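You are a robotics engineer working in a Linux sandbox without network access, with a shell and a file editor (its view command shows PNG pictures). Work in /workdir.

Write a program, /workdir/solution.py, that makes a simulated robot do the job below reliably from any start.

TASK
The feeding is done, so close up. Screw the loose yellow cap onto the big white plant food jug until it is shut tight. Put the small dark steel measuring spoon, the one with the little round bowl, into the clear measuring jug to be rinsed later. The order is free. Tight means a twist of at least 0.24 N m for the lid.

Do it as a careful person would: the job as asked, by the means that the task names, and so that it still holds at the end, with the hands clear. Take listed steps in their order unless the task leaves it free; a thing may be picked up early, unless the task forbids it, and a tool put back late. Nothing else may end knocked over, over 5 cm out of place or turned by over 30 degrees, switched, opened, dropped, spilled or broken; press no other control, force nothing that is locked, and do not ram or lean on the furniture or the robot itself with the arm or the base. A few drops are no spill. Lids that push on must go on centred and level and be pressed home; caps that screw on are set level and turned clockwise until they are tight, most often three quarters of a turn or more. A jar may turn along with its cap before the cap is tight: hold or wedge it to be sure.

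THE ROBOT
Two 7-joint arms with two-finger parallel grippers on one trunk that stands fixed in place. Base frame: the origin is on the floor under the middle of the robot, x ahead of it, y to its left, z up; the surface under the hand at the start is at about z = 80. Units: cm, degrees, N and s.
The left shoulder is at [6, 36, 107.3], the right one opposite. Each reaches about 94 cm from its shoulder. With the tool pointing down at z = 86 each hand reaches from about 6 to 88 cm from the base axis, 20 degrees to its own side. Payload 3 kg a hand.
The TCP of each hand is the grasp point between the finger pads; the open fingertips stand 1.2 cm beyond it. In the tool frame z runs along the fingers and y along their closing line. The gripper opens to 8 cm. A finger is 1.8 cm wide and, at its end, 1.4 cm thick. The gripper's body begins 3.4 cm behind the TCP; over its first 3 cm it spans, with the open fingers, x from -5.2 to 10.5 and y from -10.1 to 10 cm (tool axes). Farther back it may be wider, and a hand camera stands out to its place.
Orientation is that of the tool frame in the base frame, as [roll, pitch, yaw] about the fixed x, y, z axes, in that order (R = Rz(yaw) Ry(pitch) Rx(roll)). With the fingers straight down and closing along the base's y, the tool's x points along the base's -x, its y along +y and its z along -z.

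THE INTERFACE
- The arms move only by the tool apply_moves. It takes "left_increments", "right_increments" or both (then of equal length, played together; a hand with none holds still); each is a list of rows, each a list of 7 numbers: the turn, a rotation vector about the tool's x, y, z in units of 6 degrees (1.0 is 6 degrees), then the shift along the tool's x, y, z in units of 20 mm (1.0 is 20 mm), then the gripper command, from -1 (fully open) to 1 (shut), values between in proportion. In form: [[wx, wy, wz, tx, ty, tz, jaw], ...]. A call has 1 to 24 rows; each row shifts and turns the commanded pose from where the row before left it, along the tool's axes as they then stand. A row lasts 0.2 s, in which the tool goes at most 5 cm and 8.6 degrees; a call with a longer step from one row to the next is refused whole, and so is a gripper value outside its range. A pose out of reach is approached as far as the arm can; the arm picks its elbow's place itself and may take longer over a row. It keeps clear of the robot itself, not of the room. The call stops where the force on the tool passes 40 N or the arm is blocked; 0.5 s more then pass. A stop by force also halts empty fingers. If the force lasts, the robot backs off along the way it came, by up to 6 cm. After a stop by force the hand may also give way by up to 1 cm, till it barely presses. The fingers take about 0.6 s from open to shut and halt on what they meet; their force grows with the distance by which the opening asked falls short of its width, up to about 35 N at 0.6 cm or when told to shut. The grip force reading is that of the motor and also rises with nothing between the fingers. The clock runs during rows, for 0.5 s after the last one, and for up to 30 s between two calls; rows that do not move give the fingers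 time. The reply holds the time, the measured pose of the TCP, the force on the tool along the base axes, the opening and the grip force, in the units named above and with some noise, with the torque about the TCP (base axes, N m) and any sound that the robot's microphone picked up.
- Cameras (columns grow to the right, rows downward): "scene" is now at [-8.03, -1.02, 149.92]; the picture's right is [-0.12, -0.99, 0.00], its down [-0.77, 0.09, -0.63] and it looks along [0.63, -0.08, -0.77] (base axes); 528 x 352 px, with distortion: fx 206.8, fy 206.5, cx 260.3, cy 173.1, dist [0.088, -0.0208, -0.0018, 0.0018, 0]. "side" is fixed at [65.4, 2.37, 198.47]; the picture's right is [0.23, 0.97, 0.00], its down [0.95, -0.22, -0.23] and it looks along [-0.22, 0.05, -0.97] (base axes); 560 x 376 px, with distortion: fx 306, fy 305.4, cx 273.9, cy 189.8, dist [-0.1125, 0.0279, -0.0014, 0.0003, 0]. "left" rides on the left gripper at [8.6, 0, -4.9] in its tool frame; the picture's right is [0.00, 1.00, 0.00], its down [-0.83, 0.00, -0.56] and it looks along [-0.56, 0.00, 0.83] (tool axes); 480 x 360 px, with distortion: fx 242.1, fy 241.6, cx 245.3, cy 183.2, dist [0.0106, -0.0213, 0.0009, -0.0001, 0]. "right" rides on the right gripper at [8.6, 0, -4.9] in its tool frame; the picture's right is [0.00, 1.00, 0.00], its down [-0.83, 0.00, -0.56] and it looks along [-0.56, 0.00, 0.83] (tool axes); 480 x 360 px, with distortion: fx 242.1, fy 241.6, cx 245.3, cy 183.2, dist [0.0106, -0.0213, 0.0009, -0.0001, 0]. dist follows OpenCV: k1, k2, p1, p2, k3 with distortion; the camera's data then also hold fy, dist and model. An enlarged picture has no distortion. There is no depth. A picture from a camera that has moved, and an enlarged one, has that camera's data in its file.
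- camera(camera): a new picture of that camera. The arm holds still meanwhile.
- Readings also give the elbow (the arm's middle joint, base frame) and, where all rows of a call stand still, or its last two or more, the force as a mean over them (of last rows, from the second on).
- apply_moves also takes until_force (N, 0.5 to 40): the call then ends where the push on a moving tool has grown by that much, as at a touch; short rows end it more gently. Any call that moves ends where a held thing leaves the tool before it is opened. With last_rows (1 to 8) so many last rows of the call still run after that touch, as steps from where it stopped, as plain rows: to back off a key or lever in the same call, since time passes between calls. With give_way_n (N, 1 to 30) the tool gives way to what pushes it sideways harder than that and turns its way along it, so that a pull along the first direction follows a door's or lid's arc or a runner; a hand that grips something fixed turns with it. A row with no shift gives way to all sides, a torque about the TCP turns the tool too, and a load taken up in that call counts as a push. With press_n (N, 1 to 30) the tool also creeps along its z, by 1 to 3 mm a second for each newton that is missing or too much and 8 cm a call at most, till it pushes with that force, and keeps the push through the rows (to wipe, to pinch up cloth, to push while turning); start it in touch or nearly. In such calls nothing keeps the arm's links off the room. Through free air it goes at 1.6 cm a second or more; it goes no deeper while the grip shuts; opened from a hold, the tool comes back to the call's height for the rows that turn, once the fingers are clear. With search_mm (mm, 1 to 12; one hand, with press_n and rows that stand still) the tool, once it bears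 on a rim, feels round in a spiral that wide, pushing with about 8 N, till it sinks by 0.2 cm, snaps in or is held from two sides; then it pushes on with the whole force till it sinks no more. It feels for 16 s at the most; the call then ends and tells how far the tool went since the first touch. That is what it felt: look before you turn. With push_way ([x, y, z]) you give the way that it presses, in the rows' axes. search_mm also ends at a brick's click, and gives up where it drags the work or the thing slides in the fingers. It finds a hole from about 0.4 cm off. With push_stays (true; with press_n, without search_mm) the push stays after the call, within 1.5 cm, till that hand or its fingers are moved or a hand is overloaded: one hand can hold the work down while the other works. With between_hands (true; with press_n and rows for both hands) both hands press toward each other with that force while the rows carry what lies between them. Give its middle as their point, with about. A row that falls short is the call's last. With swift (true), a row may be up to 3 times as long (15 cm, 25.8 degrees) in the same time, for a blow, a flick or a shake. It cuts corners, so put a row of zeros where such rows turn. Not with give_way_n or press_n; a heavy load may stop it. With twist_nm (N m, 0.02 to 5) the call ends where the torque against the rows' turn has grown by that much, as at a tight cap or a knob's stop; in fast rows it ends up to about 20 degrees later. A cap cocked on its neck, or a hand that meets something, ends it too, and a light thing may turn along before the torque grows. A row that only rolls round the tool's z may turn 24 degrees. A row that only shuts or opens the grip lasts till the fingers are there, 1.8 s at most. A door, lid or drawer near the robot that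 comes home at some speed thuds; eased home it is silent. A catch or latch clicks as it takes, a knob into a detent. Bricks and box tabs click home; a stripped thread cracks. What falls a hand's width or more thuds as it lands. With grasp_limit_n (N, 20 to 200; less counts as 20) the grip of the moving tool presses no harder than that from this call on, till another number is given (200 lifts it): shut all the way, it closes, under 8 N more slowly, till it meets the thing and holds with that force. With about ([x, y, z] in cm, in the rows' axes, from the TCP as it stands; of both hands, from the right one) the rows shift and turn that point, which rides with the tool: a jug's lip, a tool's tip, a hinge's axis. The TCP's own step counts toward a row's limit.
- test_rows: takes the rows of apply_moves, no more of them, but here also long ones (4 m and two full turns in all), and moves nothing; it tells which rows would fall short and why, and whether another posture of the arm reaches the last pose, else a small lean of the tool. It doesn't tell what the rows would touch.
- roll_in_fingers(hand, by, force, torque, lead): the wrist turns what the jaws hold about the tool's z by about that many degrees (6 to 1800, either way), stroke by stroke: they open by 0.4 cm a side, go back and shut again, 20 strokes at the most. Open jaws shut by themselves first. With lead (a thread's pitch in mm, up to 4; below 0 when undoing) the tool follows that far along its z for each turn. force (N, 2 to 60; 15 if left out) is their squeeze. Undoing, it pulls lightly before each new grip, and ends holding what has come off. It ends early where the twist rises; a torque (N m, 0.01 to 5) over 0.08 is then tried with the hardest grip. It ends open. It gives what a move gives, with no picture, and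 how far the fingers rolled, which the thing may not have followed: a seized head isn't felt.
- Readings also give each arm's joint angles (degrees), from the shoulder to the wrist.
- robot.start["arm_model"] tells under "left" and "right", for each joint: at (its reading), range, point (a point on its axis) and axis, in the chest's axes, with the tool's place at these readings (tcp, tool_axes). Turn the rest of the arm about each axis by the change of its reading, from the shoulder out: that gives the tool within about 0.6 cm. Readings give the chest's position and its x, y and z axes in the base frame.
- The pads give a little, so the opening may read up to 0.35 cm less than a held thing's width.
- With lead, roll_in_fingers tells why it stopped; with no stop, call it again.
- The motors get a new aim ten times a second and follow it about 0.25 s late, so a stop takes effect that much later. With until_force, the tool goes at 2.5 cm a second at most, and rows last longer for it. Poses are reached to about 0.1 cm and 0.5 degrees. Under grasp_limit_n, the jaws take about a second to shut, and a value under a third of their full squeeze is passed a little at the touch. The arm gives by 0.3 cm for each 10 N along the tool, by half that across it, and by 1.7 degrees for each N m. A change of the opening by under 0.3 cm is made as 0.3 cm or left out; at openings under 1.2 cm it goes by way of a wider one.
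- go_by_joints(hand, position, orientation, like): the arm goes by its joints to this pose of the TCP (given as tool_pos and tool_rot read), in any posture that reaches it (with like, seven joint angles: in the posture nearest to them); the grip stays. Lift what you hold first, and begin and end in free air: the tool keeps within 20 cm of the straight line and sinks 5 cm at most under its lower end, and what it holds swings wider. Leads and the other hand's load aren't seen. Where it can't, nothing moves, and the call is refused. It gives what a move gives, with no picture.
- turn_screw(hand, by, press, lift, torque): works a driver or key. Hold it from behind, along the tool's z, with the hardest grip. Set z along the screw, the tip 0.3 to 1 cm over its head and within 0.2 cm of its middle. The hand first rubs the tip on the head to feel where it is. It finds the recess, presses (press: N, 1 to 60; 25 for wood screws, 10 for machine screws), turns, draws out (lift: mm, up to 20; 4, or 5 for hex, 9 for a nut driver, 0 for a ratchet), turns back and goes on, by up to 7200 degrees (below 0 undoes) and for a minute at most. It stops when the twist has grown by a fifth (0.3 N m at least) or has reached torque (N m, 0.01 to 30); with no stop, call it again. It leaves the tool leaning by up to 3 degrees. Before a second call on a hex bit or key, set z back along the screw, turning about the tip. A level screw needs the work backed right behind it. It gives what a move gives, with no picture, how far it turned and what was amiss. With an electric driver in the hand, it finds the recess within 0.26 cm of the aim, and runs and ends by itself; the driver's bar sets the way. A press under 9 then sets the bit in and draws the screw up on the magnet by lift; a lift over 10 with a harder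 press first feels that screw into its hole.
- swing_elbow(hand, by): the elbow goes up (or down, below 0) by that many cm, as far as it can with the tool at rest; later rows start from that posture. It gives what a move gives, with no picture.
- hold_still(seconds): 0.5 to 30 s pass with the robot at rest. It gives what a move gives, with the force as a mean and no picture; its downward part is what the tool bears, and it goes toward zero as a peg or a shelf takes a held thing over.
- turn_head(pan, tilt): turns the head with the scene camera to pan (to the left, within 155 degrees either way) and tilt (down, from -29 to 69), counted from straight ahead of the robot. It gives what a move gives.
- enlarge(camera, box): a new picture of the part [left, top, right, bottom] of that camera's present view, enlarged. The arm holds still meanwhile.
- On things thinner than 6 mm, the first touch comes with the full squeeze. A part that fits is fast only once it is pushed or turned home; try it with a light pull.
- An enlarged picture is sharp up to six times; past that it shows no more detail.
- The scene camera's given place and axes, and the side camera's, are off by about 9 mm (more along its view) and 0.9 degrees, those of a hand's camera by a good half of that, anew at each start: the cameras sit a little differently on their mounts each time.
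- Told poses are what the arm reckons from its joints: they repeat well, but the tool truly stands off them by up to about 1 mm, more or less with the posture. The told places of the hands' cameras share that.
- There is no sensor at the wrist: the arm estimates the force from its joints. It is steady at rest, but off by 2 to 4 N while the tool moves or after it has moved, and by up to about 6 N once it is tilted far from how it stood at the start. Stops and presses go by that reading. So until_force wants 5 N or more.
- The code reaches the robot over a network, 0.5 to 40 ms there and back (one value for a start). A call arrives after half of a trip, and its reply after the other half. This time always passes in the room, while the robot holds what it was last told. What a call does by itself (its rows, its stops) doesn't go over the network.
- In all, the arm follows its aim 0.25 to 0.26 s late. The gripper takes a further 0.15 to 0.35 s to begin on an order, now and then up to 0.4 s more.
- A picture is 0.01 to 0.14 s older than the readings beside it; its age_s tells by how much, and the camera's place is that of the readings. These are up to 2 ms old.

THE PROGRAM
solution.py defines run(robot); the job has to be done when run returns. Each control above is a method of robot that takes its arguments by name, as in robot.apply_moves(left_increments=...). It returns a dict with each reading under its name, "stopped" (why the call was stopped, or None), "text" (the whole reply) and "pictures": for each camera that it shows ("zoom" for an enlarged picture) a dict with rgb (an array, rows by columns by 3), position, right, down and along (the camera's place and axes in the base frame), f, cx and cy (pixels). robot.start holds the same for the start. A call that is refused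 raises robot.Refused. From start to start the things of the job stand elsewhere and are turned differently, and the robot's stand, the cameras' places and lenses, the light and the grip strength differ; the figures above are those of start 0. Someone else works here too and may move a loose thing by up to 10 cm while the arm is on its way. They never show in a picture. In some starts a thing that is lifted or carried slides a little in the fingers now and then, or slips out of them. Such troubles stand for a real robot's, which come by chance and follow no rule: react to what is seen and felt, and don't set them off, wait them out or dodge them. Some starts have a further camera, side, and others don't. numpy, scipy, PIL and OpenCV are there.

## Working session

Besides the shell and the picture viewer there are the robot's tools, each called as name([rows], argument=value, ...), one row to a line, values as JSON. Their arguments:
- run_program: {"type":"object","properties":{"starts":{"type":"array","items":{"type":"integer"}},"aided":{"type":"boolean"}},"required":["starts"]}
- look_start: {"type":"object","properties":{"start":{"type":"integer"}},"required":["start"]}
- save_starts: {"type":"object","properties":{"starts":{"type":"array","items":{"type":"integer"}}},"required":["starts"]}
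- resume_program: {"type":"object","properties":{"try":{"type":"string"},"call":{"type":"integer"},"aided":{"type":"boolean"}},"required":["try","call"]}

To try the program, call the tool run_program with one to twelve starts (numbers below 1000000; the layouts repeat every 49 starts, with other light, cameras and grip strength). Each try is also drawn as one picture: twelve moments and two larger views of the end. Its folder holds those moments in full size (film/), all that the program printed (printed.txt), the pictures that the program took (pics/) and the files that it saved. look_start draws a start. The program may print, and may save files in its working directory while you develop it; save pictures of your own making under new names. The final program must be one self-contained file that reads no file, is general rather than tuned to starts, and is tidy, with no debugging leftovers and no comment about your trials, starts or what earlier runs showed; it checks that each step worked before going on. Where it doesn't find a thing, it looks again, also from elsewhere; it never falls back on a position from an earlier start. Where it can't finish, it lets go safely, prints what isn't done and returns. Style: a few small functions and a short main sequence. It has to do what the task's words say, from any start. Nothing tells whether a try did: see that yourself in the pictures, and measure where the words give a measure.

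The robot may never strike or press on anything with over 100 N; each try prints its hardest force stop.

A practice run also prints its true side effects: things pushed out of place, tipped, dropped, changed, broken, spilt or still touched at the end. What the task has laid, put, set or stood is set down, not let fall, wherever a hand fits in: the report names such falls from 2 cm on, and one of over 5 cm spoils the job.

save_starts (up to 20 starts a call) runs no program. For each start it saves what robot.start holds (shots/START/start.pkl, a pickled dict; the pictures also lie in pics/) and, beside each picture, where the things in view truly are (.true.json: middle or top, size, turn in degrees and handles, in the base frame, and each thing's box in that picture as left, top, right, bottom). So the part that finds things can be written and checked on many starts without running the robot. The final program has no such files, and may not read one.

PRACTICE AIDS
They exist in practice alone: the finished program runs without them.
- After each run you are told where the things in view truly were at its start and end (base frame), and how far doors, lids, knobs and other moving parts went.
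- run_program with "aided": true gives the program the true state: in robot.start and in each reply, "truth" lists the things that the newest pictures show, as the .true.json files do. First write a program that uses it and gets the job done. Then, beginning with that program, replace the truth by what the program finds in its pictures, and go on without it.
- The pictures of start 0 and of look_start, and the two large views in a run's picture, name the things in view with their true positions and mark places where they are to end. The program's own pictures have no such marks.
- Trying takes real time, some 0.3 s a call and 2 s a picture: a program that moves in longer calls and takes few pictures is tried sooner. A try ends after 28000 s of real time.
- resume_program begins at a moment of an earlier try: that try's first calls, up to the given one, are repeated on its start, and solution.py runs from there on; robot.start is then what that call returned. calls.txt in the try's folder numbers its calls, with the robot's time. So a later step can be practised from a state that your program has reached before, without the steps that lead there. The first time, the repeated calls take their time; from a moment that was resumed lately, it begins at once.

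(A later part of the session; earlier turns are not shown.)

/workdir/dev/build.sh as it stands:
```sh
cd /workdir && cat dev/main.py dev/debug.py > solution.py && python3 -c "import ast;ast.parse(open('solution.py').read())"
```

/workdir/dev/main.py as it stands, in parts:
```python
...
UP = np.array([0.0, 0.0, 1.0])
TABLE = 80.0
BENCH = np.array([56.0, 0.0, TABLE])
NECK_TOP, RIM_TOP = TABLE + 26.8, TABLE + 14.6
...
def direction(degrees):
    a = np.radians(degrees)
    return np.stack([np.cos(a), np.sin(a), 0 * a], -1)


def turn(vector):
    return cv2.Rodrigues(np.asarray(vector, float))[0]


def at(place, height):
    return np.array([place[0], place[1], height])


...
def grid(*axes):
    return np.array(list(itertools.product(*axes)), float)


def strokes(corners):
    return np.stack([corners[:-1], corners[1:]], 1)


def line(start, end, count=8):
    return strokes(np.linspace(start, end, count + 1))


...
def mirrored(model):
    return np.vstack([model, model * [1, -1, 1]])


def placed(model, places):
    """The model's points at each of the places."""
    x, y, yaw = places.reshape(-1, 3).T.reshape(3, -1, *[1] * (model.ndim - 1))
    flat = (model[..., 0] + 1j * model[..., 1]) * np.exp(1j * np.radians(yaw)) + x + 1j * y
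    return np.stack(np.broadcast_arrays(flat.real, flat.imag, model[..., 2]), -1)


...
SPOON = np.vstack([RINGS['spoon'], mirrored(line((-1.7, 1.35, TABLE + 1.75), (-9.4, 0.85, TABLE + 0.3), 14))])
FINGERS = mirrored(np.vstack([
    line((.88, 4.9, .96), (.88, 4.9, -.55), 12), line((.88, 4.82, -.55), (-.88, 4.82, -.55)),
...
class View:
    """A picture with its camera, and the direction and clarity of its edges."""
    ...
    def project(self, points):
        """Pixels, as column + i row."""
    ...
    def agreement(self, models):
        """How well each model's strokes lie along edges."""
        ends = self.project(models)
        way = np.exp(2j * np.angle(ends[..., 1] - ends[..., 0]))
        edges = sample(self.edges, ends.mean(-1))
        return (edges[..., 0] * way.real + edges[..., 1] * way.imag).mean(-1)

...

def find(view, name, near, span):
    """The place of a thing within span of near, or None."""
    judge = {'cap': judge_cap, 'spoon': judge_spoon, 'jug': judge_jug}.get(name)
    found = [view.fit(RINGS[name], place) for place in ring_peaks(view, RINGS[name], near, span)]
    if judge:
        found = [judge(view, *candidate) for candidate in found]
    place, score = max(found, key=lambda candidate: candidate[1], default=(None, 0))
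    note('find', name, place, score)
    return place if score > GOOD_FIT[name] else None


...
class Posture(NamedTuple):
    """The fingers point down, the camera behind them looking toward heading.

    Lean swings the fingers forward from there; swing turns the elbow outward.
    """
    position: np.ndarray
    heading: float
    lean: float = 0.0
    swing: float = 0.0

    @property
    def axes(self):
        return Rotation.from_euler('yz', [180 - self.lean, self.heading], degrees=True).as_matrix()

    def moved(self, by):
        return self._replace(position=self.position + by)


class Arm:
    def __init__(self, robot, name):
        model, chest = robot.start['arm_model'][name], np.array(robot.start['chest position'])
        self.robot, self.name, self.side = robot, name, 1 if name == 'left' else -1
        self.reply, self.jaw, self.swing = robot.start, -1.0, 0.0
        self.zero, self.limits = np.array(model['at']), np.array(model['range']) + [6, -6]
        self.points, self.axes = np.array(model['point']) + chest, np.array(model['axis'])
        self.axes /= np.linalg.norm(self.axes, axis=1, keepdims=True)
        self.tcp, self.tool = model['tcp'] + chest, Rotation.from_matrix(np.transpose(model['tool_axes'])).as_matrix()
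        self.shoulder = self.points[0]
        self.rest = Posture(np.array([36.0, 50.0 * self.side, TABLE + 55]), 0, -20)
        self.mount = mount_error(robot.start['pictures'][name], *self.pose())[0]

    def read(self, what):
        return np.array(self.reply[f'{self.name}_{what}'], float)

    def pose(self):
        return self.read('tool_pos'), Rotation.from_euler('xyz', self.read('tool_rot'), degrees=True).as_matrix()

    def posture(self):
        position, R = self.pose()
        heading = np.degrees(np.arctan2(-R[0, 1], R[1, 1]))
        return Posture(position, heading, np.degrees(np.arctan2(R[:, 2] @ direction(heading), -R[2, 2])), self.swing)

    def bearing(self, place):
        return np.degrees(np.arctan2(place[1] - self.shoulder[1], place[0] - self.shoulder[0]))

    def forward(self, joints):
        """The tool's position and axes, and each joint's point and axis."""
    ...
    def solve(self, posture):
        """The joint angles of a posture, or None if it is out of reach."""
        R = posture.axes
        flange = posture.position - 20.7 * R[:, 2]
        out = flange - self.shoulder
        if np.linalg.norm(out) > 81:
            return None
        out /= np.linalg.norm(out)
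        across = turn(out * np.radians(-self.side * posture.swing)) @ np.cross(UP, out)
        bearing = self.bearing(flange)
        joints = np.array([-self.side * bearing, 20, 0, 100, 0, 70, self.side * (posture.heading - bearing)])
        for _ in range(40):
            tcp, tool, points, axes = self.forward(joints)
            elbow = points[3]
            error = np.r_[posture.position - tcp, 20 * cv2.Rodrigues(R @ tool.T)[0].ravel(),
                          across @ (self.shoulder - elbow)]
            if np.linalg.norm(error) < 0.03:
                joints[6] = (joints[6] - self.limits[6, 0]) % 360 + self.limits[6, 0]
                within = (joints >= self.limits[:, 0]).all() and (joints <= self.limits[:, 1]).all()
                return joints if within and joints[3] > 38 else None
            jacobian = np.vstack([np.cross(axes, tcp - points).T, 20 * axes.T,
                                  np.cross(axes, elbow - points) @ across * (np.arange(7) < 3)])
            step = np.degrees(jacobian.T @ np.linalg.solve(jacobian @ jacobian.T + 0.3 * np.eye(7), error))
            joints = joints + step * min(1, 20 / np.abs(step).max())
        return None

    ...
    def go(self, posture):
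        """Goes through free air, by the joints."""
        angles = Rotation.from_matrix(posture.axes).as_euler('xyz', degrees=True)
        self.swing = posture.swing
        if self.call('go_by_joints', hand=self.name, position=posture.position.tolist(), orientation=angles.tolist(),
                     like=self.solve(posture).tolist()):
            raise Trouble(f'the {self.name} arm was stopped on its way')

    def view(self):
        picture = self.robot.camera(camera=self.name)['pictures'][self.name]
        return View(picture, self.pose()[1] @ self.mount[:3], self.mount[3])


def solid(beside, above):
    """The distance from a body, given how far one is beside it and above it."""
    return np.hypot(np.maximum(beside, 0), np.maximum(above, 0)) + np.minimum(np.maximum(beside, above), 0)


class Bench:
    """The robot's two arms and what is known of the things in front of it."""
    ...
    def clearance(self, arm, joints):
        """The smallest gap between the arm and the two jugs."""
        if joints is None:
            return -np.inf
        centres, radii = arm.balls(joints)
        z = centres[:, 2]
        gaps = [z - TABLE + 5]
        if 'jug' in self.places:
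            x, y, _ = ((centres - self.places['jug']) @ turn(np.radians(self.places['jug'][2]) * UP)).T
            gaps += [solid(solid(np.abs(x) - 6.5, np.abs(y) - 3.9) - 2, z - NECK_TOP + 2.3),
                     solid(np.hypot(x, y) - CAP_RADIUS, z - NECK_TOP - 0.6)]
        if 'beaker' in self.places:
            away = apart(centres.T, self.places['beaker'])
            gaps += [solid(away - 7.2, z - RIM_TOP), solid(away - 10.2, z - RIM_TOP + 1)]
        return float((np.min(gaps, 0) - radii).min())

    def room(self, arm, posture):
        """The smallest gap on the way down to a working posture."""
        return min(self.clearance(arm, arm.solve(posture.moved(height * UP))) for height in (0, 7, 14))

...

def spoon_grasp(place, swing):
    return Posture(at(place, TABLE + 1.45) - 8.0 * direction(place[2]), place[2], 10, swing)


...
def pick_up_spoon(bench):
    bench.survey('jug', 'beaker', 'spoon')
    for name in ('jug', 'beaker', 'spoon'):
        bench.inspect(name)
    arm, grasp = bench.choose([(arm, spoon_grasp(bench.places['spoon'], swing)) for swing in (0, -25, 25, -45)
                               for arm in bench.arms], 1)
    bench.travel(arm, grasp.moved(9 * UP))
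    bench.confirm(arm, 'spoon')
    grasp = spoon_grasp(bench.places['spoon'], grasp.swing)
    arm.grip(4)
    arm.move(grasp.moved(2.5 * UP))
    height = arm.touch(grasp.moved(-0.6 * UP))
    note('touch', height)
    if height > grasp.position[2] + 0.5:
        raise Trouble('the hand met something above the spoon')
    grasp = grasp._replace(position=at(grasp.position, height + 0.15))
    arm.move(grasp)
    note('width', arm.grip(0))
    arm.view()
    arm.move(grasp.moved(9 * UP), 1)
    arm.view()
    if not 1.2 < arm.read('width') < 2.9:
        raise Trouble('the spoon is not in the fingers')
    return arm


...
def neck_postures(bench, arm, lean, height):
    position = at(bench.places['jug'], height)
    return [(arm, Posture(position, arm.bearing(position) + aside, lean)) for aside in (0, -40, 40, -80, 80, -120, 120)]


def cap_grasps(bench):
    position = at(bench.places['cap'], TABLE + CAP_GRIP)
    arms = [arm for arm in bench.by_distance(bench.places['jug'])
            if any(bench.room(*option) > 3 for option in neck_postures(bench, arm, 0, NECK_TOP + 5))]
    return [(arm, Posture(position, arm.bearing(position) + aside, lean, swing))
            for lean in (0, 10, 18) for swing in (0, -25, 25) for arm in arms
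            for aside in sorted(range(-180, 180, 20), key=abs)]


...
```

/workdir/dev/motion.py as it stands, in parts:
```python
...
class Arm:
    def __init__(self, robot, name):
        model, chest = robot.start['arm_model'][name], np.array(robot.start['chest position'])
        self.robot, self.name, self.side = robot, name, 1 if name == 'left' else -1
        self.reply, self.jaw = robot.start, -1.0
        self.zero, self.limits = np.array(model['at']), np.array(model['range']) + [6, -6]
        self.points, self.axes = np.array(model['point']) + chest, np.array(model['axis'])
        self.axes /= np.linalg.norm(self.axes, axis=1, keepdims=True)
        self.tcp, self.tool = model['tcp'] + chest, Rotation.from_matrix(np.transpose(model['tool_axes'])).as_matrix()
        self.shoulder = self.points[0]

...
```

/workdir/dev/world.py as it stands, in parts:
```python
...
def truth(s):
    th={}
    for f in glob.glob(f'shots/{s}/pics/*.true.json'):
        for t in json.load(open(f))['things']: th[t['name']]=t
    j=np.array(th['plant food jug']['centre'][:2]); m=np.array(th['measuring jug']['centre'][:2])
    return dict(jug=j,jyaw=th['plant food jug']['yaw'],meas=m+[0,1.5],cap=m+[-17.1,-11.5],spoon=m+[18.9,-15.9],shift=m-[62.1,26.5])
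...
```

```bash
cd /workdir && cat > dev/t18.py <<'E'
import sys,time,pickle,types; sys.path.insert(0,'dev')
import main; from main import *; import world
np.set_printoptions(precision=1,suppress=True,linewidth=200)
main.note=lambda *a:0
d=pickle.load(open('shots/3/start.pkl','rb')) if False else pickle.load(open('runs/016_start3/log.pkl','rb'))[0]
b=Bench(types.SimpleNamespace(start=d)); L,R=b.arms
print(d['arm_model']['left']['range'],d['arm_model']['right']['range'])
for z,dev in ((124,None),(112,[5.47,2.67,-4.04,-.39,-3.49,1.76,3.04]),(88.5,[-14.25,-13.93,17.8,1.89,24.27,-7.43,-17.01]),(84.6,[-28.23,-30.36,40.98,2.85,65.88,-8.82,-46.41])):
    j=L.solve(Posture(np.array([39.4,14.9,z]),7.8,0,25)); print(z,j,L.forward(j)[2][3])
    if dev: print('   actual',j+dev,L.forward(j+dev)[2][3])
    j=L.solve(Posture(np.array([39.4,14.9,z]),7.8,0,0)); print('   swing0',j,None if j is None else L.forward(j)[2][3])
E
python3 dev/t18.py; tail -30 runs/016_start8/notes.txt | cut -c1-220
```

```text
[[-164.0, 164.0], [-99.0, 99.0], [-164.0, 164.0], [6.0, 174.0], [-164.0, 164.0], [-33.0, 179.0], [-209.0, 119.0]] [[-164.0, 164.0], [-99.0, 99.0], [-164.0, 164.0], [6.0, 174.0], [-164.0, 164.0], [-33.0, 179.0], [-209.0, 119.0]]
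124 [-103.6   36.   148.5  122.   -17.9   89.8   57.9] [  7.2  49.5 137. ]
   swing0 [ 32.3 -29.1  -0.  122.8  -0.   86.3  40.1] [ -0.9  40.3 138.9]
112 [-104.    37.1  143.2  139.2  -22.2   73.2   59.7] [  7.5  50.6 136.5]
   actual [-98.5  39.8 139.2 138.9 -25.7  74.9  62.7] [  9.1  52.  135.6]
   swing0 [ 32.3 -29.   -0.  140.2  -0.   68.7  40.1] [ -0.8  40.3 138.9]
88.5 [-71.   23.9  96.3 154.4 -42.8  36.3  70.3] [ 17.6  44.6 136.6]
   actual [-85.3   9.9 114.1 156.3 -18.5  28.9  53.3] [ 13.7  37.5 139. ]
   swing0 [ 32.3  -4.6  -0.  157.2  -0.   27.5  40.1] [ 10.8  33.  139.5]
84.6 [-54.3  22.9  77.4 153.7 -48.8  30.3  74.5] [ 20.7  42.6 135.7]
   actual [-82.5  -7.5 118.4 156.5  17.1  21.5  28.1] [ 12.2  27.1 138.1]
   swing0 [ 32.1   2.6   0.1 157.1  -0.   20.2  40.1] [ 14.2  30.8 138.5]
    find neck [ 50.   -25.99   0.  ] 0.53 ERR [-0.1  -0.09] yaw -174.0
57 go_by_joints go<travel<hand_views<inspect t=61.3 right [45.41, -15.86, 120.06] [180.0, -26.0, -152.9] w=7.95 F=[1.2, 0.5, 0.6] T=[0.02, -0.04, -0.02]  
58 camera view<hand_views<inspect<pick_up_cap<close_jug
    find cap [ 45.13 -14.84   0.  ] 0.45 ERR [0.13 0.16] yaw -90.0
    choose ('right', Posture(position=array([ 45.13, -14.84,  81.6 ]), heading=np.float64(-91.59593612822422), lean=10, swing=-25)) 1.24
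59 apply_moves slide<move t=63.7 right [45.43, -15.85, 123.95] [179.8, -25.9, -152.9] w=7.95 F=[0.5, 0.3, 0.9] T=[0.01, -0.16, -0.07]  
    move right [-13.37  -0.13  12.9    0.08   0.51  -0.14  -0.47]
60 go_by_joints go<travel<pick_up_cap<close_jug t=68.5 right [45.15, -14.78, 123.97] [-179.9, 10.0, 88.4] w=7.95 F=[2.8, -1.5, -0.2] T=[0.22, -0.01, -0.04]  
61 apply_moves slide<move t=72.6 right [45.25, -14.9, 88.48] [-179.9, 10.1, 88.3] w=7.95 F=[4.0, -1.5, 0.6] T=[0.21, 0.22, -0.24]  
    move right [  3.7   15.29  -3.21  -2.12  18.86   8.11 -13.15]
62 camera view<confirm<pick_up_cap<close_jug<attempt
    find cap [ 44.91 -14.72   0.  ] 0.42 ERR [-0.09  0.28] yaw -90.0
63 apply_moves slide<move t=73.6 right [44.83, -14.7, 84.64] [179.7, 10.1, 88.6] w=7.95 F=[1.2, -0.3, 0.1] T=[-0.01, -0.09, -0.15]  
    move right [ 10.09  14.69  -8.36  -1.94  20.32   8.61 -13.93]
64 apply_moves slide<touch t=76.3 right [45.03, -14.65, 81.67] [-179.8, 9.6, 88.2] w=7.95 F=[3.7, -2.0, 2.3] T=[0.27, 0.08, -0.15]  
65 apply_moves grip<pick_up_cap<close_jug t=78.2 right [44.99, -14.65, 81.67] [-179.8, 9.7, 88.2] w=4.65 F=[1.7, 1.1, -0.3] T=[-0.07, -0.01, -0.13]  
    width 4.65
66 camera view<pick_up_cap<close_jug<attempt
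67 apply_moves slide<move t=80.2 right [44.85, -14.7, 88.5] [-179.9, 10.1, 88.2] w=4.65 F=[2.1, -1.6, -2.8] T=[0.22, 0.08, -0.14]  
    TRUTH lid [44.9, -15.1, 88.0] yaw -90.0 tilt 0
    move right [  3.88  14.12  -3.11  -1.76  17.7    7.41 -12.17]
    choose ('right', Posture(position=array([ 50.  , -25.99, 112.8 ]), heading=np.float64(12.829033094006261), lean=10, swing=0.0)) 4.30
68 apply_moves slide<move t=83.1 right [44.7, -14.81, 124.09] [179.9, 9.9, 88.4] w=4.65 F=[1.8, 0.1, -0.3] T=[0.08, -0.05, -0.09]  
    TRUTH lid [44.6, -15.2, 123.6] yaw -90.0 tilt 0
    move right [-19.25  13.41   8.74  -0.59  12.77   4.18 -12.31]
69 go_by_joints REFUSED it found no way there; nothing moved
    TROUBLE it found no way there; nothing moved
70 apply_moves grip<attempt t=84.1 left [36.0, 49.98, 134.95] [-180.0, -20.1, 179.8] w=8.01 F=[0.3, -0.4, 0.2] T=[-0.05, 0.11, -0.16]  
    TROUBLE there is no free way for the right arm
71 apply_moves grip<attempt t=85.1 left [36.0, 49.98, 134.95] [-180.0, -20.1, 179.8] w=8.01 F=[0.2, -0.5, 0.2] T=[-0.05, 0.11, -0.16]  
```

View /workdir/start0/pics/000_scene.png

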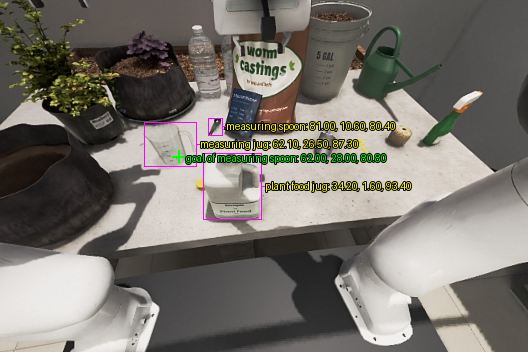

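```bash
cd /workdir && cat > dev/t19.py <<'E'
import sys,time,pickle,types; sys.path.insert(0,'dev')
import main; from main import *; import world
np.set_printoptions(precision=1,suppress=True,linewidth=200)
main.note=lambda *a:0
d=pickle.load(open('shots/0/start.pkl','rb')); b=Bench(types.SimpleNamespace(start=d))
for s in range(49):
    t=world.truth(s); b.places={'jug':np.r_[t['jug'],t['jyaw']],'beaker':np.r_[t['meas'],0],'cap':np.r_[t['cap'],0]}
    pos=at(t['cap'],81.6); out=f"{s} jug-cap {t['jug']-t['cap']} cap {t['cap']}"
    for lean in (0,-10,10,-20,20,-30,30):
        r=[(b.room(a,Posture(pos,a.bearing(pos)+aside,lean)),a.name[0],aside) for a in b.arms for aside in range(-180,180,15)]
        m=max(r); out+=f' | l{lean}: {m[0]:.1f} {m[1]}{m[2]}'
        if m[0]>3: break
    if lean: print(out,flush=True)
E
python3 dev/t19.py
```

```text
0 jug-cap [-10.8 -13.4] cap [45. 15.] | l0: -3.3 l90 | l-10: -0.3 l-135 | l10: -0.3 l45 | l-20: 0.9 r-30 | l20: 1.0 r-165 | l-30: 0.8 l150 | l30: 0.8 l-30
3 jug-cap [-13.  -15.5] cap [40. 15.] | l0: 2.2 l75 | l-10: 3.0 l-75
4 jug-cap [  6.6 -10.9] cap [ 40. -10.] | l0: -0.6 l15 | l-10: -0.2 l-150 | l10: 0.7 l15 | l-20: 0.1 l-150 | l20: 1.4 l-60 | l-30: 0.1 l-150 | l30: 1.2 l0
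6 jug-cap [ -9.5 -16.3] cap [40. 10.] | l0: 1.5 l-150 | l-10: 2.3 l-135 | l10: 2.3 l45 | l-20: 2.3 r-30 | l20: 1.7 r-165 | l-30: 1.4 r75 | l30: 0.4 r135
7 jug-cap [  3.2 -14.7] cap [40. 15.] | l0: 1.4 l-90 | l-10: 0.9 l75 | l10: 1.6 l-60 | l-20: 1.3 l-180 | l20: 1.3 l0 | l-30: 1.6 r75 | l30: 1.8 l-15
8 jug-cap [  5.1 -10.9] cap [ 45. -15.] | l0: 0.2 l0 | l-10: -1.2 r120 | l10: 1.4 l-45 | l-20: -0.9 l105 | l20: 1.2 l-60 | l-30: 0.2 r120 | l30: 1.3 l0
18 jug-cap [ -5.5 -11.2] cap [ 40. -10.] | l0: 0.2 l-75 | l-10: -1.0 l-180 | l10: 1.2 l-60 | l-20: -0.5 l-180 | l20: 1.5 l-60 | l-30: -0.1 r90 | l30: 0.6 l0
22 jug-cap [-12.4 -17.2] cap [40. 10.] | l0: 2.0 l90 | l-10: 4.7 l-150
29 jug-cap [ -2.8 -15.2] cap [45.  5.] | l0: 1.2 l-30 | l-10: 0.6 l75 | l10: 2.0 l-60 | l-20: 0.4 l-180 | l20: 1.0 l-15 | l-30: 1.0 r90 | l30: 1.2 l-15
34 jug-cap [ -6.  -16.4] cap [40. 15.] | l0: 2.8 l-60 | l-10: 1.0 l75 | l10: 1.4 l-60 | l-20: 1.4 l-180 | l20: 1.5 r-165 | l-30: 2.4 r90 | l30: 1.8 l-15
36 jug-cap [-17.1 -11.4] cap [40. 10.] | l0: -3.1 l60 | l-10: 0.3 r-30 | l10: 0.3 l30 | l-20: 2.4 r0 | l20: 1.7 r-165 | l-30: 1.6 r-120 | l30: 1.6 r60
40 jug-cap [  6.9 -14.5] cap [40. 10.] | l0: 2.2 r-75 | l-10: 2.1 l-150 | l10: 3.1 r-75
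46 jug-cap [  4.2 -11.8] cap [45. -5.] | l0: 0.3 l-15 | l-10: -1.3 l-165 | l10: 1.0 l-60 | l-20: -0.3 l-165 | l20: 1.3 l-60 | l-30: 0.1 l-180 | l30: 0.9 l0
48 jug-cap [11.8 -8.5] cap [ 45. -15.] | l0: 1.3 l60 | l-10: 0.9 l-105 | l10: 2.5 r-15 | l-20: 1.5 r-180 | l20: 3.7 l60
```

```bash
cd /workdir && cat > dev/t20.py <<'E'
import sys,time,pickle,types,glob; sys.path.insert(0,'dev')
import main; from main import *; import world
ims=[]
for s in (3,5,7,8,1,2):
    st,L=pickle.load(open(f'runs/016_start{s}/log.pkl','rb'))
    n,who,k,P,tr,last=[l for l in L if 'zoom' in l[3]][0]
    v=View(P['zoom']); t=world.truth(s)
    main.note=lambda *a:0
    p=find(v,'jug',BENCH,48); p[2]=t['jyaw']
    c=v.project(at(p,93)[None])[0]; im=v.picture['rgb'][...,::-1].copy(); S=2
    im=cv2.resize(im,None,fx=S,fy=S,interpolation=cv2.INTER_CUBIC)
    way=direction(np.linspace(0,360,49)); base=way/np.linalg.norm(way/[8.5,5.9,1],5.3,1)[:,None]
    for h,col in ((16,(0,0,255)),(20,(0,255,0)),(24.5,(255,0,0))):
        q=v.project(placed(base+(80+h)*UP,p)[0]); cv2.polylines(im,[np.int32(np.c_[q.real+.5,q.imag+.5]*S)],True,col,1)
    im=cv2.copyMakeBorder(im,400,400,400,400,0); x,y=int(c.real*S)+400,int(c.imag*S)+400
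    ims.append(im[y-280:y+240,x-240:x+240])
cv2.imwrite('dev/a.png',np.vstack([np.hstack(ims[:3]),np.hstack(ims[3:])]))
E
python3 dev/t20.py
```

```text
(no output)
```

View /workdir/dev/a.png

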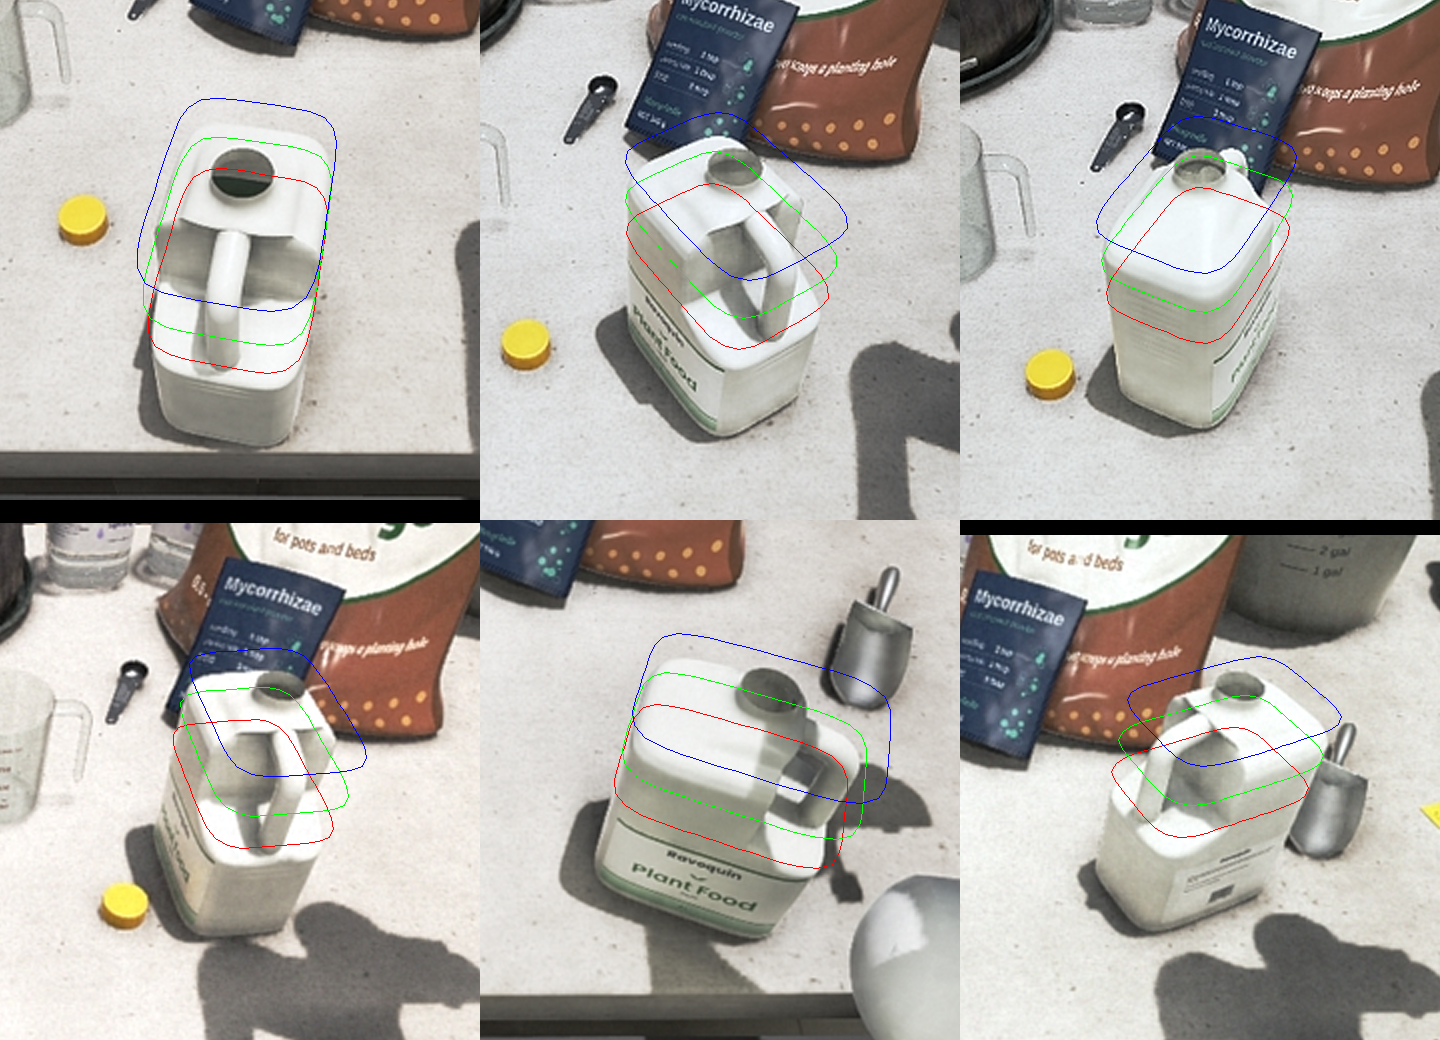

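```bash
cd /workdir && cat > dev/t21.py <<'E'
import sys,time,pickle,types,glob; sys.path.insert(0,'dev')
import main; from main import *; import world
main.note=lambda *a:0
ims=[]
for s in range(1,9):
    st,L=pickle.load(open(f'runs/016_start{s}/log.pkl','rb'))
    b=Bench(types.SimpleNamespace(start=st)); t=world.truth(s)
    hv=[l for l in L if 'hand_views' in l[1]]
    for l in (hv[1],[l for l in hv if 'inspect' not in l[1]][0] if s!=7 else hv[4]):
        name=list(l[3])[0]; a=[a for a in b.arms if a.name==name][0]; a.reply=l[5]
        v=View(l[3][name],a.pose()[1]@a.mount[:3],a.mount[3])
        c=v.project(at(t['meas'],90)[None])[0]; im=cv2.copyMakeBorder(v.picture['rgb'][...,::-1],200,200,200,200,0); x,y=int(c.real)+200,int(c.imag)+200
        ims.append(cv2.resize(im[y-100:y+100,x-100:x+100],None,fx=1.8,fy=1.8,interpolation=cv2.INTER_CUBIC))
cv2.imwrite('dev/a.png',np.vstack([np.hstack(ims[i:i+4]) for i in range(0,16,4)]))
E
python3 dev/t21.py
```

```text
(no output)
```

View /workdir/dev/a.png

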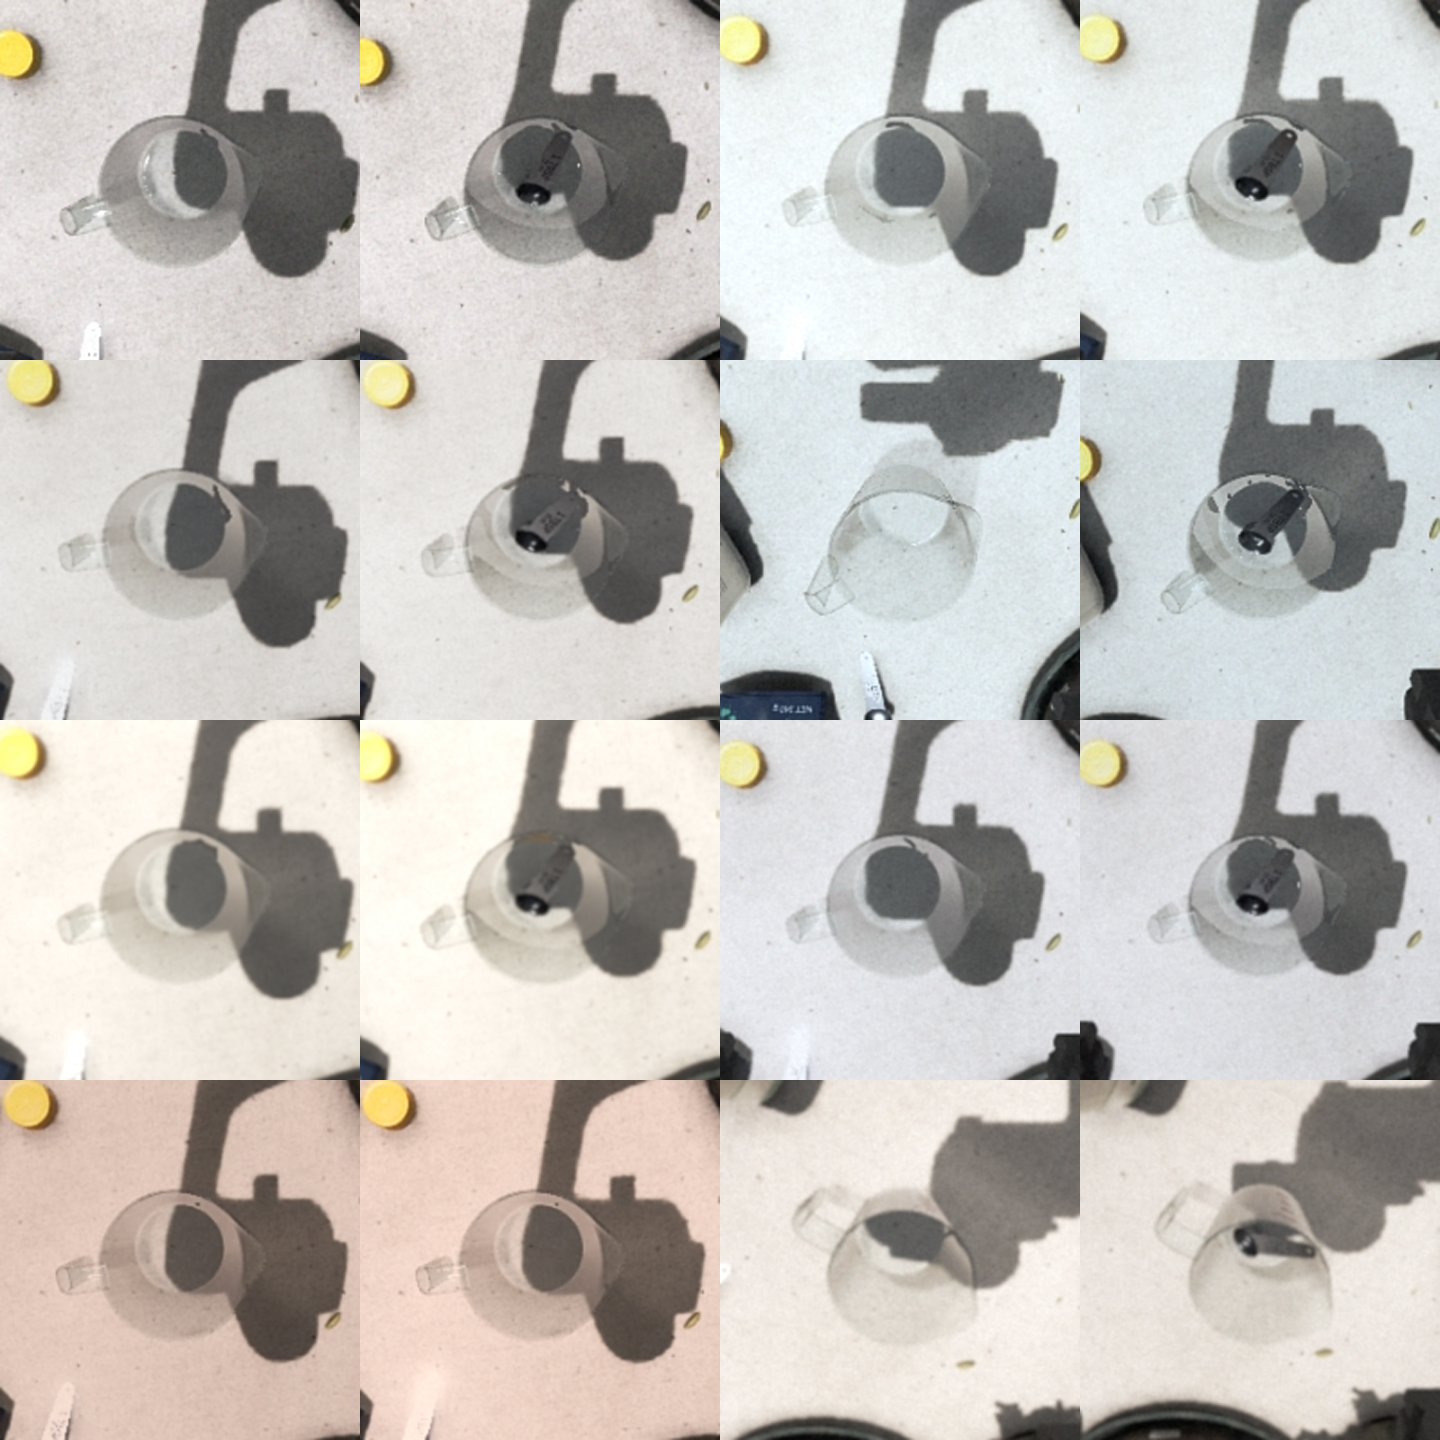

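```bash
cd /workdir && cp dev/main.py dev/main_v1.py && python3 - <<'E'
import re
s=open('dev/main.py').read()
def rep(a,b,n=1):
    global s
    assert s.count(a)>=1,a
    s=s.replace(a,b) if n==0 else s.replace(a,b,n)
rep('''    """The fingers point down, the camera behind them looking toward heading.

    Lean swings the fingers forward from there; swing turns the elbow outward.
    """''','''    """The fingers point down, the camera behind them looking toward heading; lean swings them forward."""''')
rep("    swing: float = 0.0\n","")
rep("self.reply, self.jaw, self.swing = robot.start, -1.0, 0.0","self.reply, self.jaw = robot.start, -1.0")
rep("-R[2, 2])), self.swing)","-R[2, 2])))")
rep('''        out /= np.linalg.norm(out)
        across = turn(out * np.radians(-self.side * posture.swing)) @ np.cross(UP, out)
        bearing = self.bearing(flange)
''','''        bearing = self.bearing(flange)
        across = direction(bearing + 90)
''')
rep("        out = flange - self.shoulder\n        if np.linalg.norm(out) > 81:","        if np.linalg.norm(flange - self.shoulder) > 81:")
rep('"""The joint angles of a posture, or None if it is out of reach."""','"""The joint angles of a posture with the elbow straight up, or None if it is out of reach."""')
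rep("        self.swing = posture.swing\n","")
rep('''def solid(beside, above):
    """The distance from a body, given how far one is beside it and above it."""
    return np.hypot(np.maximum(beside, 0), np.maximum(above, 0)) + np.minimum(np.maximum(beside, above), 0)
''','''# Upright blocks that hold each jug: middle, half length, half width, rounding, height.
BLOCKS = {'jug': np.array([(0, 6.5, 3.9, 2, 21.3), (0, 3.5, 2, 2, 23.3), (0, 6.3, 0, 1.3, 24.6), (0, 0, 0, 2.4, 27.4)]),
          'beaker': np.array([(0, 0, 0, 6.1, 14.7), (-5.5, 0, 0, 1.7, 14.7), (7, 2, 0, 1.2, 13.8)])}


def beyond(a, b):
    """The distance from a corner, given how far one is outside each of its two sides."""
    return np.hypot(np.maximum(a, 0), np.maximum(b, 0)) + np.minimum(np.maximum(a, b), 0)
''')
a=s.index("        z = centres[:, 2]\n"); b=s.index("    def room(")
s=s[:a]+'''        gaps = [np.inf]
        for name in BLOCKS.keys() & self.places.keys():
            place = self.places[name]
            x, y, z = ((centres - at(place, TABLE)) @ turn(np.radians(place[2]) * UP)).T
            for middle, length, width, rounding, height in BLOCKS[name]:
                beside = beyond(np.abs(x - middle) - length, np.abs(y) - width) - rounding
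                gaps.append((beyond(beside, z - height) - radii).min())
        return min(*gaps, (centres[:, 2] - radii).min() - TABLE + 5)

'''+s[b:]
rep('''def spoon_grasp(place, swing):
    return Posture(at(place, TABLE + 1.45) - 8.0 * direction(place[2]), place[2], 10, swing)''','''def spoon_grasp(place, lean):
    return Posture(at(place, TABLE + 1.45) - 8.0 * direction(place[2]), place[2], lean)''')
rep('''[(arm, spoon_grasp(bench.places['spoon'], swing)) for swing in (0, -25, 25, -45)
                               for arm in bench.arms], 1)''','''[(arm, spoon_grasp(bench.places['spoon'], lean)) for lean in (10, 0, 18, -10)
                               for arm in bench.arms], 1.5)''')
rep("grasp.swing)","grasp.lean)")
rep('''aside, lean, swing))
            for lean in (0, 10, 18) for swing in (0, -25, 25) for arm in arms
            for aside in sorted(range(-180, 180, 20), key=abs)]''','''aside, lean))
            for lean in (0, 10, -10, 20, -20) for arm in arms for aside in sorted(range(-180, 180, 15), key=abs)]''')
rep('''def find(view, name, near, span):''','''def judge_beaker(view, place, score):
    turned = place + grid([0], [0], range(0, 360, 3))
    return turned[view.agreement(placed(HANDLE, turned)).argmax()], score


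def find(view, name, near, span):''')
rep("'jug': judge_jug}","'jug': judge_jug, 'beaker': judge_beaker}")
rep("FINGERS = ","HANDLE = mirrored(np.vstack([line((6.3, 0.95, RIM_TOP - 1.3), (9.3, 0.95, RIM_TOP - 1.6)),\n                             line((9.5, 0.95, RIM_TOP - 2), (9.5, 0, RIM_TOP - 2), 2)]))\nFINGERS = ")
open('dev/main.py','w').write(s)
E
cat > dev/t22.py <<'E'
import sys,time,pickle,types,glob; sys.path.insert(0,'dev')
import main; from main import *; import world
np.set_printoptions(precision=2,suppress=True,linewidth=200)
main.note=lambda *a:0
V=[]
for f in sorted(glob.glob('runs/01[3-9]_start*/log.pkl')):
    s=int(f.split('start')[1].split('/')[0])%49
    try: st,L=pickle.load(open(f,'rb'))
    except Exception as e: print(f,e); continue
    b=Bench(types.SimpleNamespace(start=st)); t=world.truth(s)
    for l in L:
        if len(l)<6 or 'hand_views' not in l[1]: continue
        name=list(l[3])[0]; a=[a for a in b.arms if a.name==name][0]; a.reply=l[5]
        v=View(l[3][name],a.pose()[1]@a.mount[:3],a.mount[3])
        c=v.project(at(t['meas'],94.6)[None])[0]
        if abs(c-(245+183j))<50:
            p=find(v,'beaker',at(t['meas'],0),4)
            if p is not None: V.append((f,l[0],v.picture,a.pose()[1]@a.mount[:3],a.mount[3],p))
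pickle.dump(V,open('/tmp/B.pkl','wb')); print(len(V),[int(v[-1][2]) for v in V])
E
python3 dev/t22.py
```

```text
runs/013_start11/log.pkl too many values to unpack (expected 2)
runs/014_start1/log.pkl too many values to unpack (expected 2)
runs/014_start12/log.pkl too many values to unpack (expected 2)
runs/014_start18/log.pkl too many values to unpack (expected 2)
runs/014_start36/log.pkl too many values to unpack (expected 2)
runs/014_start4/log.pkl too many values to unpack (expected 2)
runs/014_start42/log.pkl too many values to unpack (expected 2)
runs/014_start43/log.pkl too many values to unpack (expected 2)
runs/014_start46/log.pkl too many values to unpack (expected 2)
runs/014_start48/log.pkl too many values to unpack (expected 2)
runs/014_start7/log.pkl too many values to unpack (expected 2)
runs/014_start8/log.pkl too many values to unpack (expected 2)
runs/014_start9/log.pkl too many values to unpack (expected 2)
34 [162, 273, 270, 153, 30, 153, 273, 156, 33, 156, 147, 27, 30, 165, 33, 36, 159, 36, 42, 273, 135, 273, 156, 33, 273, 30, 33, 36, 159, 159, 159, 120, 273, 273]
```

```bash
cd /workdir && cat > dev/t23.py <<'E'
import sys,time,pickle,types,glob; sys.path.insert(0,'dev')
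import main; from main import *; import world
V=pickle.load(open('/tmp/B.pkl','rb')); ims=[]
for f,n,pic,sh,ro,p in V[::3][:12]:
    v=View(pic,sh,ro); p=at(p,270); S=7
    c=v.project(placed(np.array([[8,0,92.]]),p)[0])[0]; x,y=int(c.real)-25,int(c.imag)-25
    im=cv2.resize(pic['rgb'][y:y+50,x:x+50,::-1],None,fx=S,fy=S,interpolation=cv2.INTER_CUBIC); im=cv2.normalize(im,None,0,255,cv2.NORM_MINMAX)
    for q in v.project(placed(HANDLE,p)[0]).mean(-1): cv2.circle(im,(int((q.real-x+.5)*S),int((q.imag-y+.5)*S)),1,(0,0,255),-1)
    ims.append(im)
cv2.imwrite('dev/a.png',np.vstack([np.hstack(ims[i:i+4]) for i in range(0,12,4)]))
E
python3 dev/t23.py
```

```text
(no output)
```

View /workdir/dev/a.png

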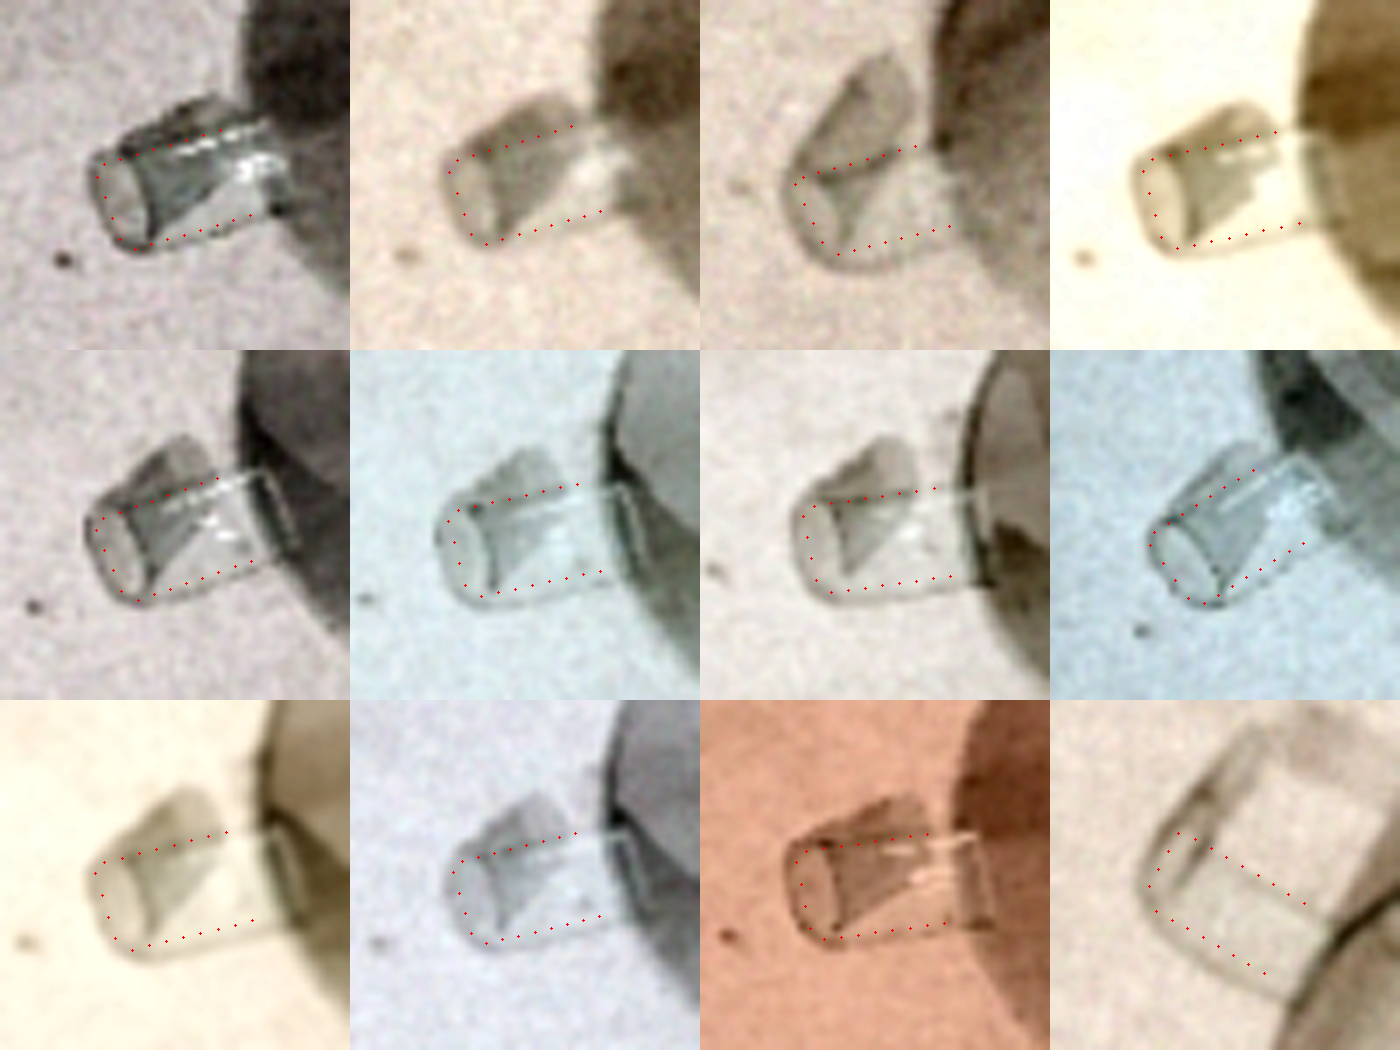

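```bash
cd /workdir && cat > dev/t24.py <<'E'
import sys,time,pickle,types,glob; sys.path.insert(0,'dev')
import main; from main import *; import world
V=[(View(pic,sh,ro),at(p,0)) for f,n,pic,sh,ro,p in pickle.load(open('/tmp/B.pkl','rb'))]
yaws=np.arange(0,360,2); good=np.abs(yaws-270)<10
res=[]
for w in (1.0,1.1,1.2):
  for e in (9.7,9.9,10.1):
    for x0 in (6.3,7.3):
     for zz in (1.0,1.6):
      z=RIM_TOP-zz
      side=line((x0,w,z),(e-.7,w,z)); end=strokes(np.array([(e-.6,w,z),(e-.15,w*.65,z),(e,0,z),(e-.15,-w*.65,z),(e-.6,-w,z)]))
      parts=[side,side*[1,-1,1],end]
      for how in ('min','mean','mix'):
        m=[]
        for v,p in V:
            T=p+grid([0],[0],yaws); a=np.array([v.agreement(placed(q,T)) for q in parts])
            sc={'min':a.min(0),'mean':a.mean(0),'mix':a.min(0)+a.mean(0)}[how]
            m.append(sc[good].max()-sc[~good].max())
        res.append((np.mean(np.array(m)>0),round(np.percentile(m,10),3),w,e,x0,zz,how))
for r in sorted(res)[::-1][:12]: print(r)
E
python3 dev/t24.py
```

```text
(np.float64(1.0), np.float64(0.097), 1.0, 9.9, 6.3, 1.6, 'mix')
(np.float64(1.0), np.float64(0.09), 1.0, 9.7, 6.3, 1.6, 'mix')
(np.float64(1.0), np.float64(0.068), 1.1, 9.7, 6.3, 1.0, 'mix')
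(np.float64(1.0), np.float64(0.021), 1.0, 9.9, 6.3, 1.6, 'mean')
(np.float64(0.9705882352941176), np.float64(0.092), 1.1, 9.7, 6.3, 1.6, 'mix')
(np.float64(0.9705882352941176), np.float64(0.067), 1.1, 9.9, 6.3, 1.6, 'mix')
(np.float64(0.9705882352941176), np.float64(0.04), 1.1, 9.7, 6.3, 1.0, 'min')
(np.float64(0.9705882352941176), np.float64(0.036), 1.1, 9.7, 6.3, 1.6, 'mean')
(np.float64(0.9705882352941176), np.float64(0.029), 1.0, 9.9, 7.3, 1.6, 'mix')
(np.float64(0.9705882352941176), np.float64(0.022), 1.2, 9.7, 6.3, 1.0, 'mean')
(np.float64(0.9705882352941176), np.float64(0.013), 1.0, 9.9, 6.3, 1.6, 'min')
(np.float64(0.9411764705882353), np.float64(0.032), 1.1, 9.7, 6.3, 1.6, 'min')
```

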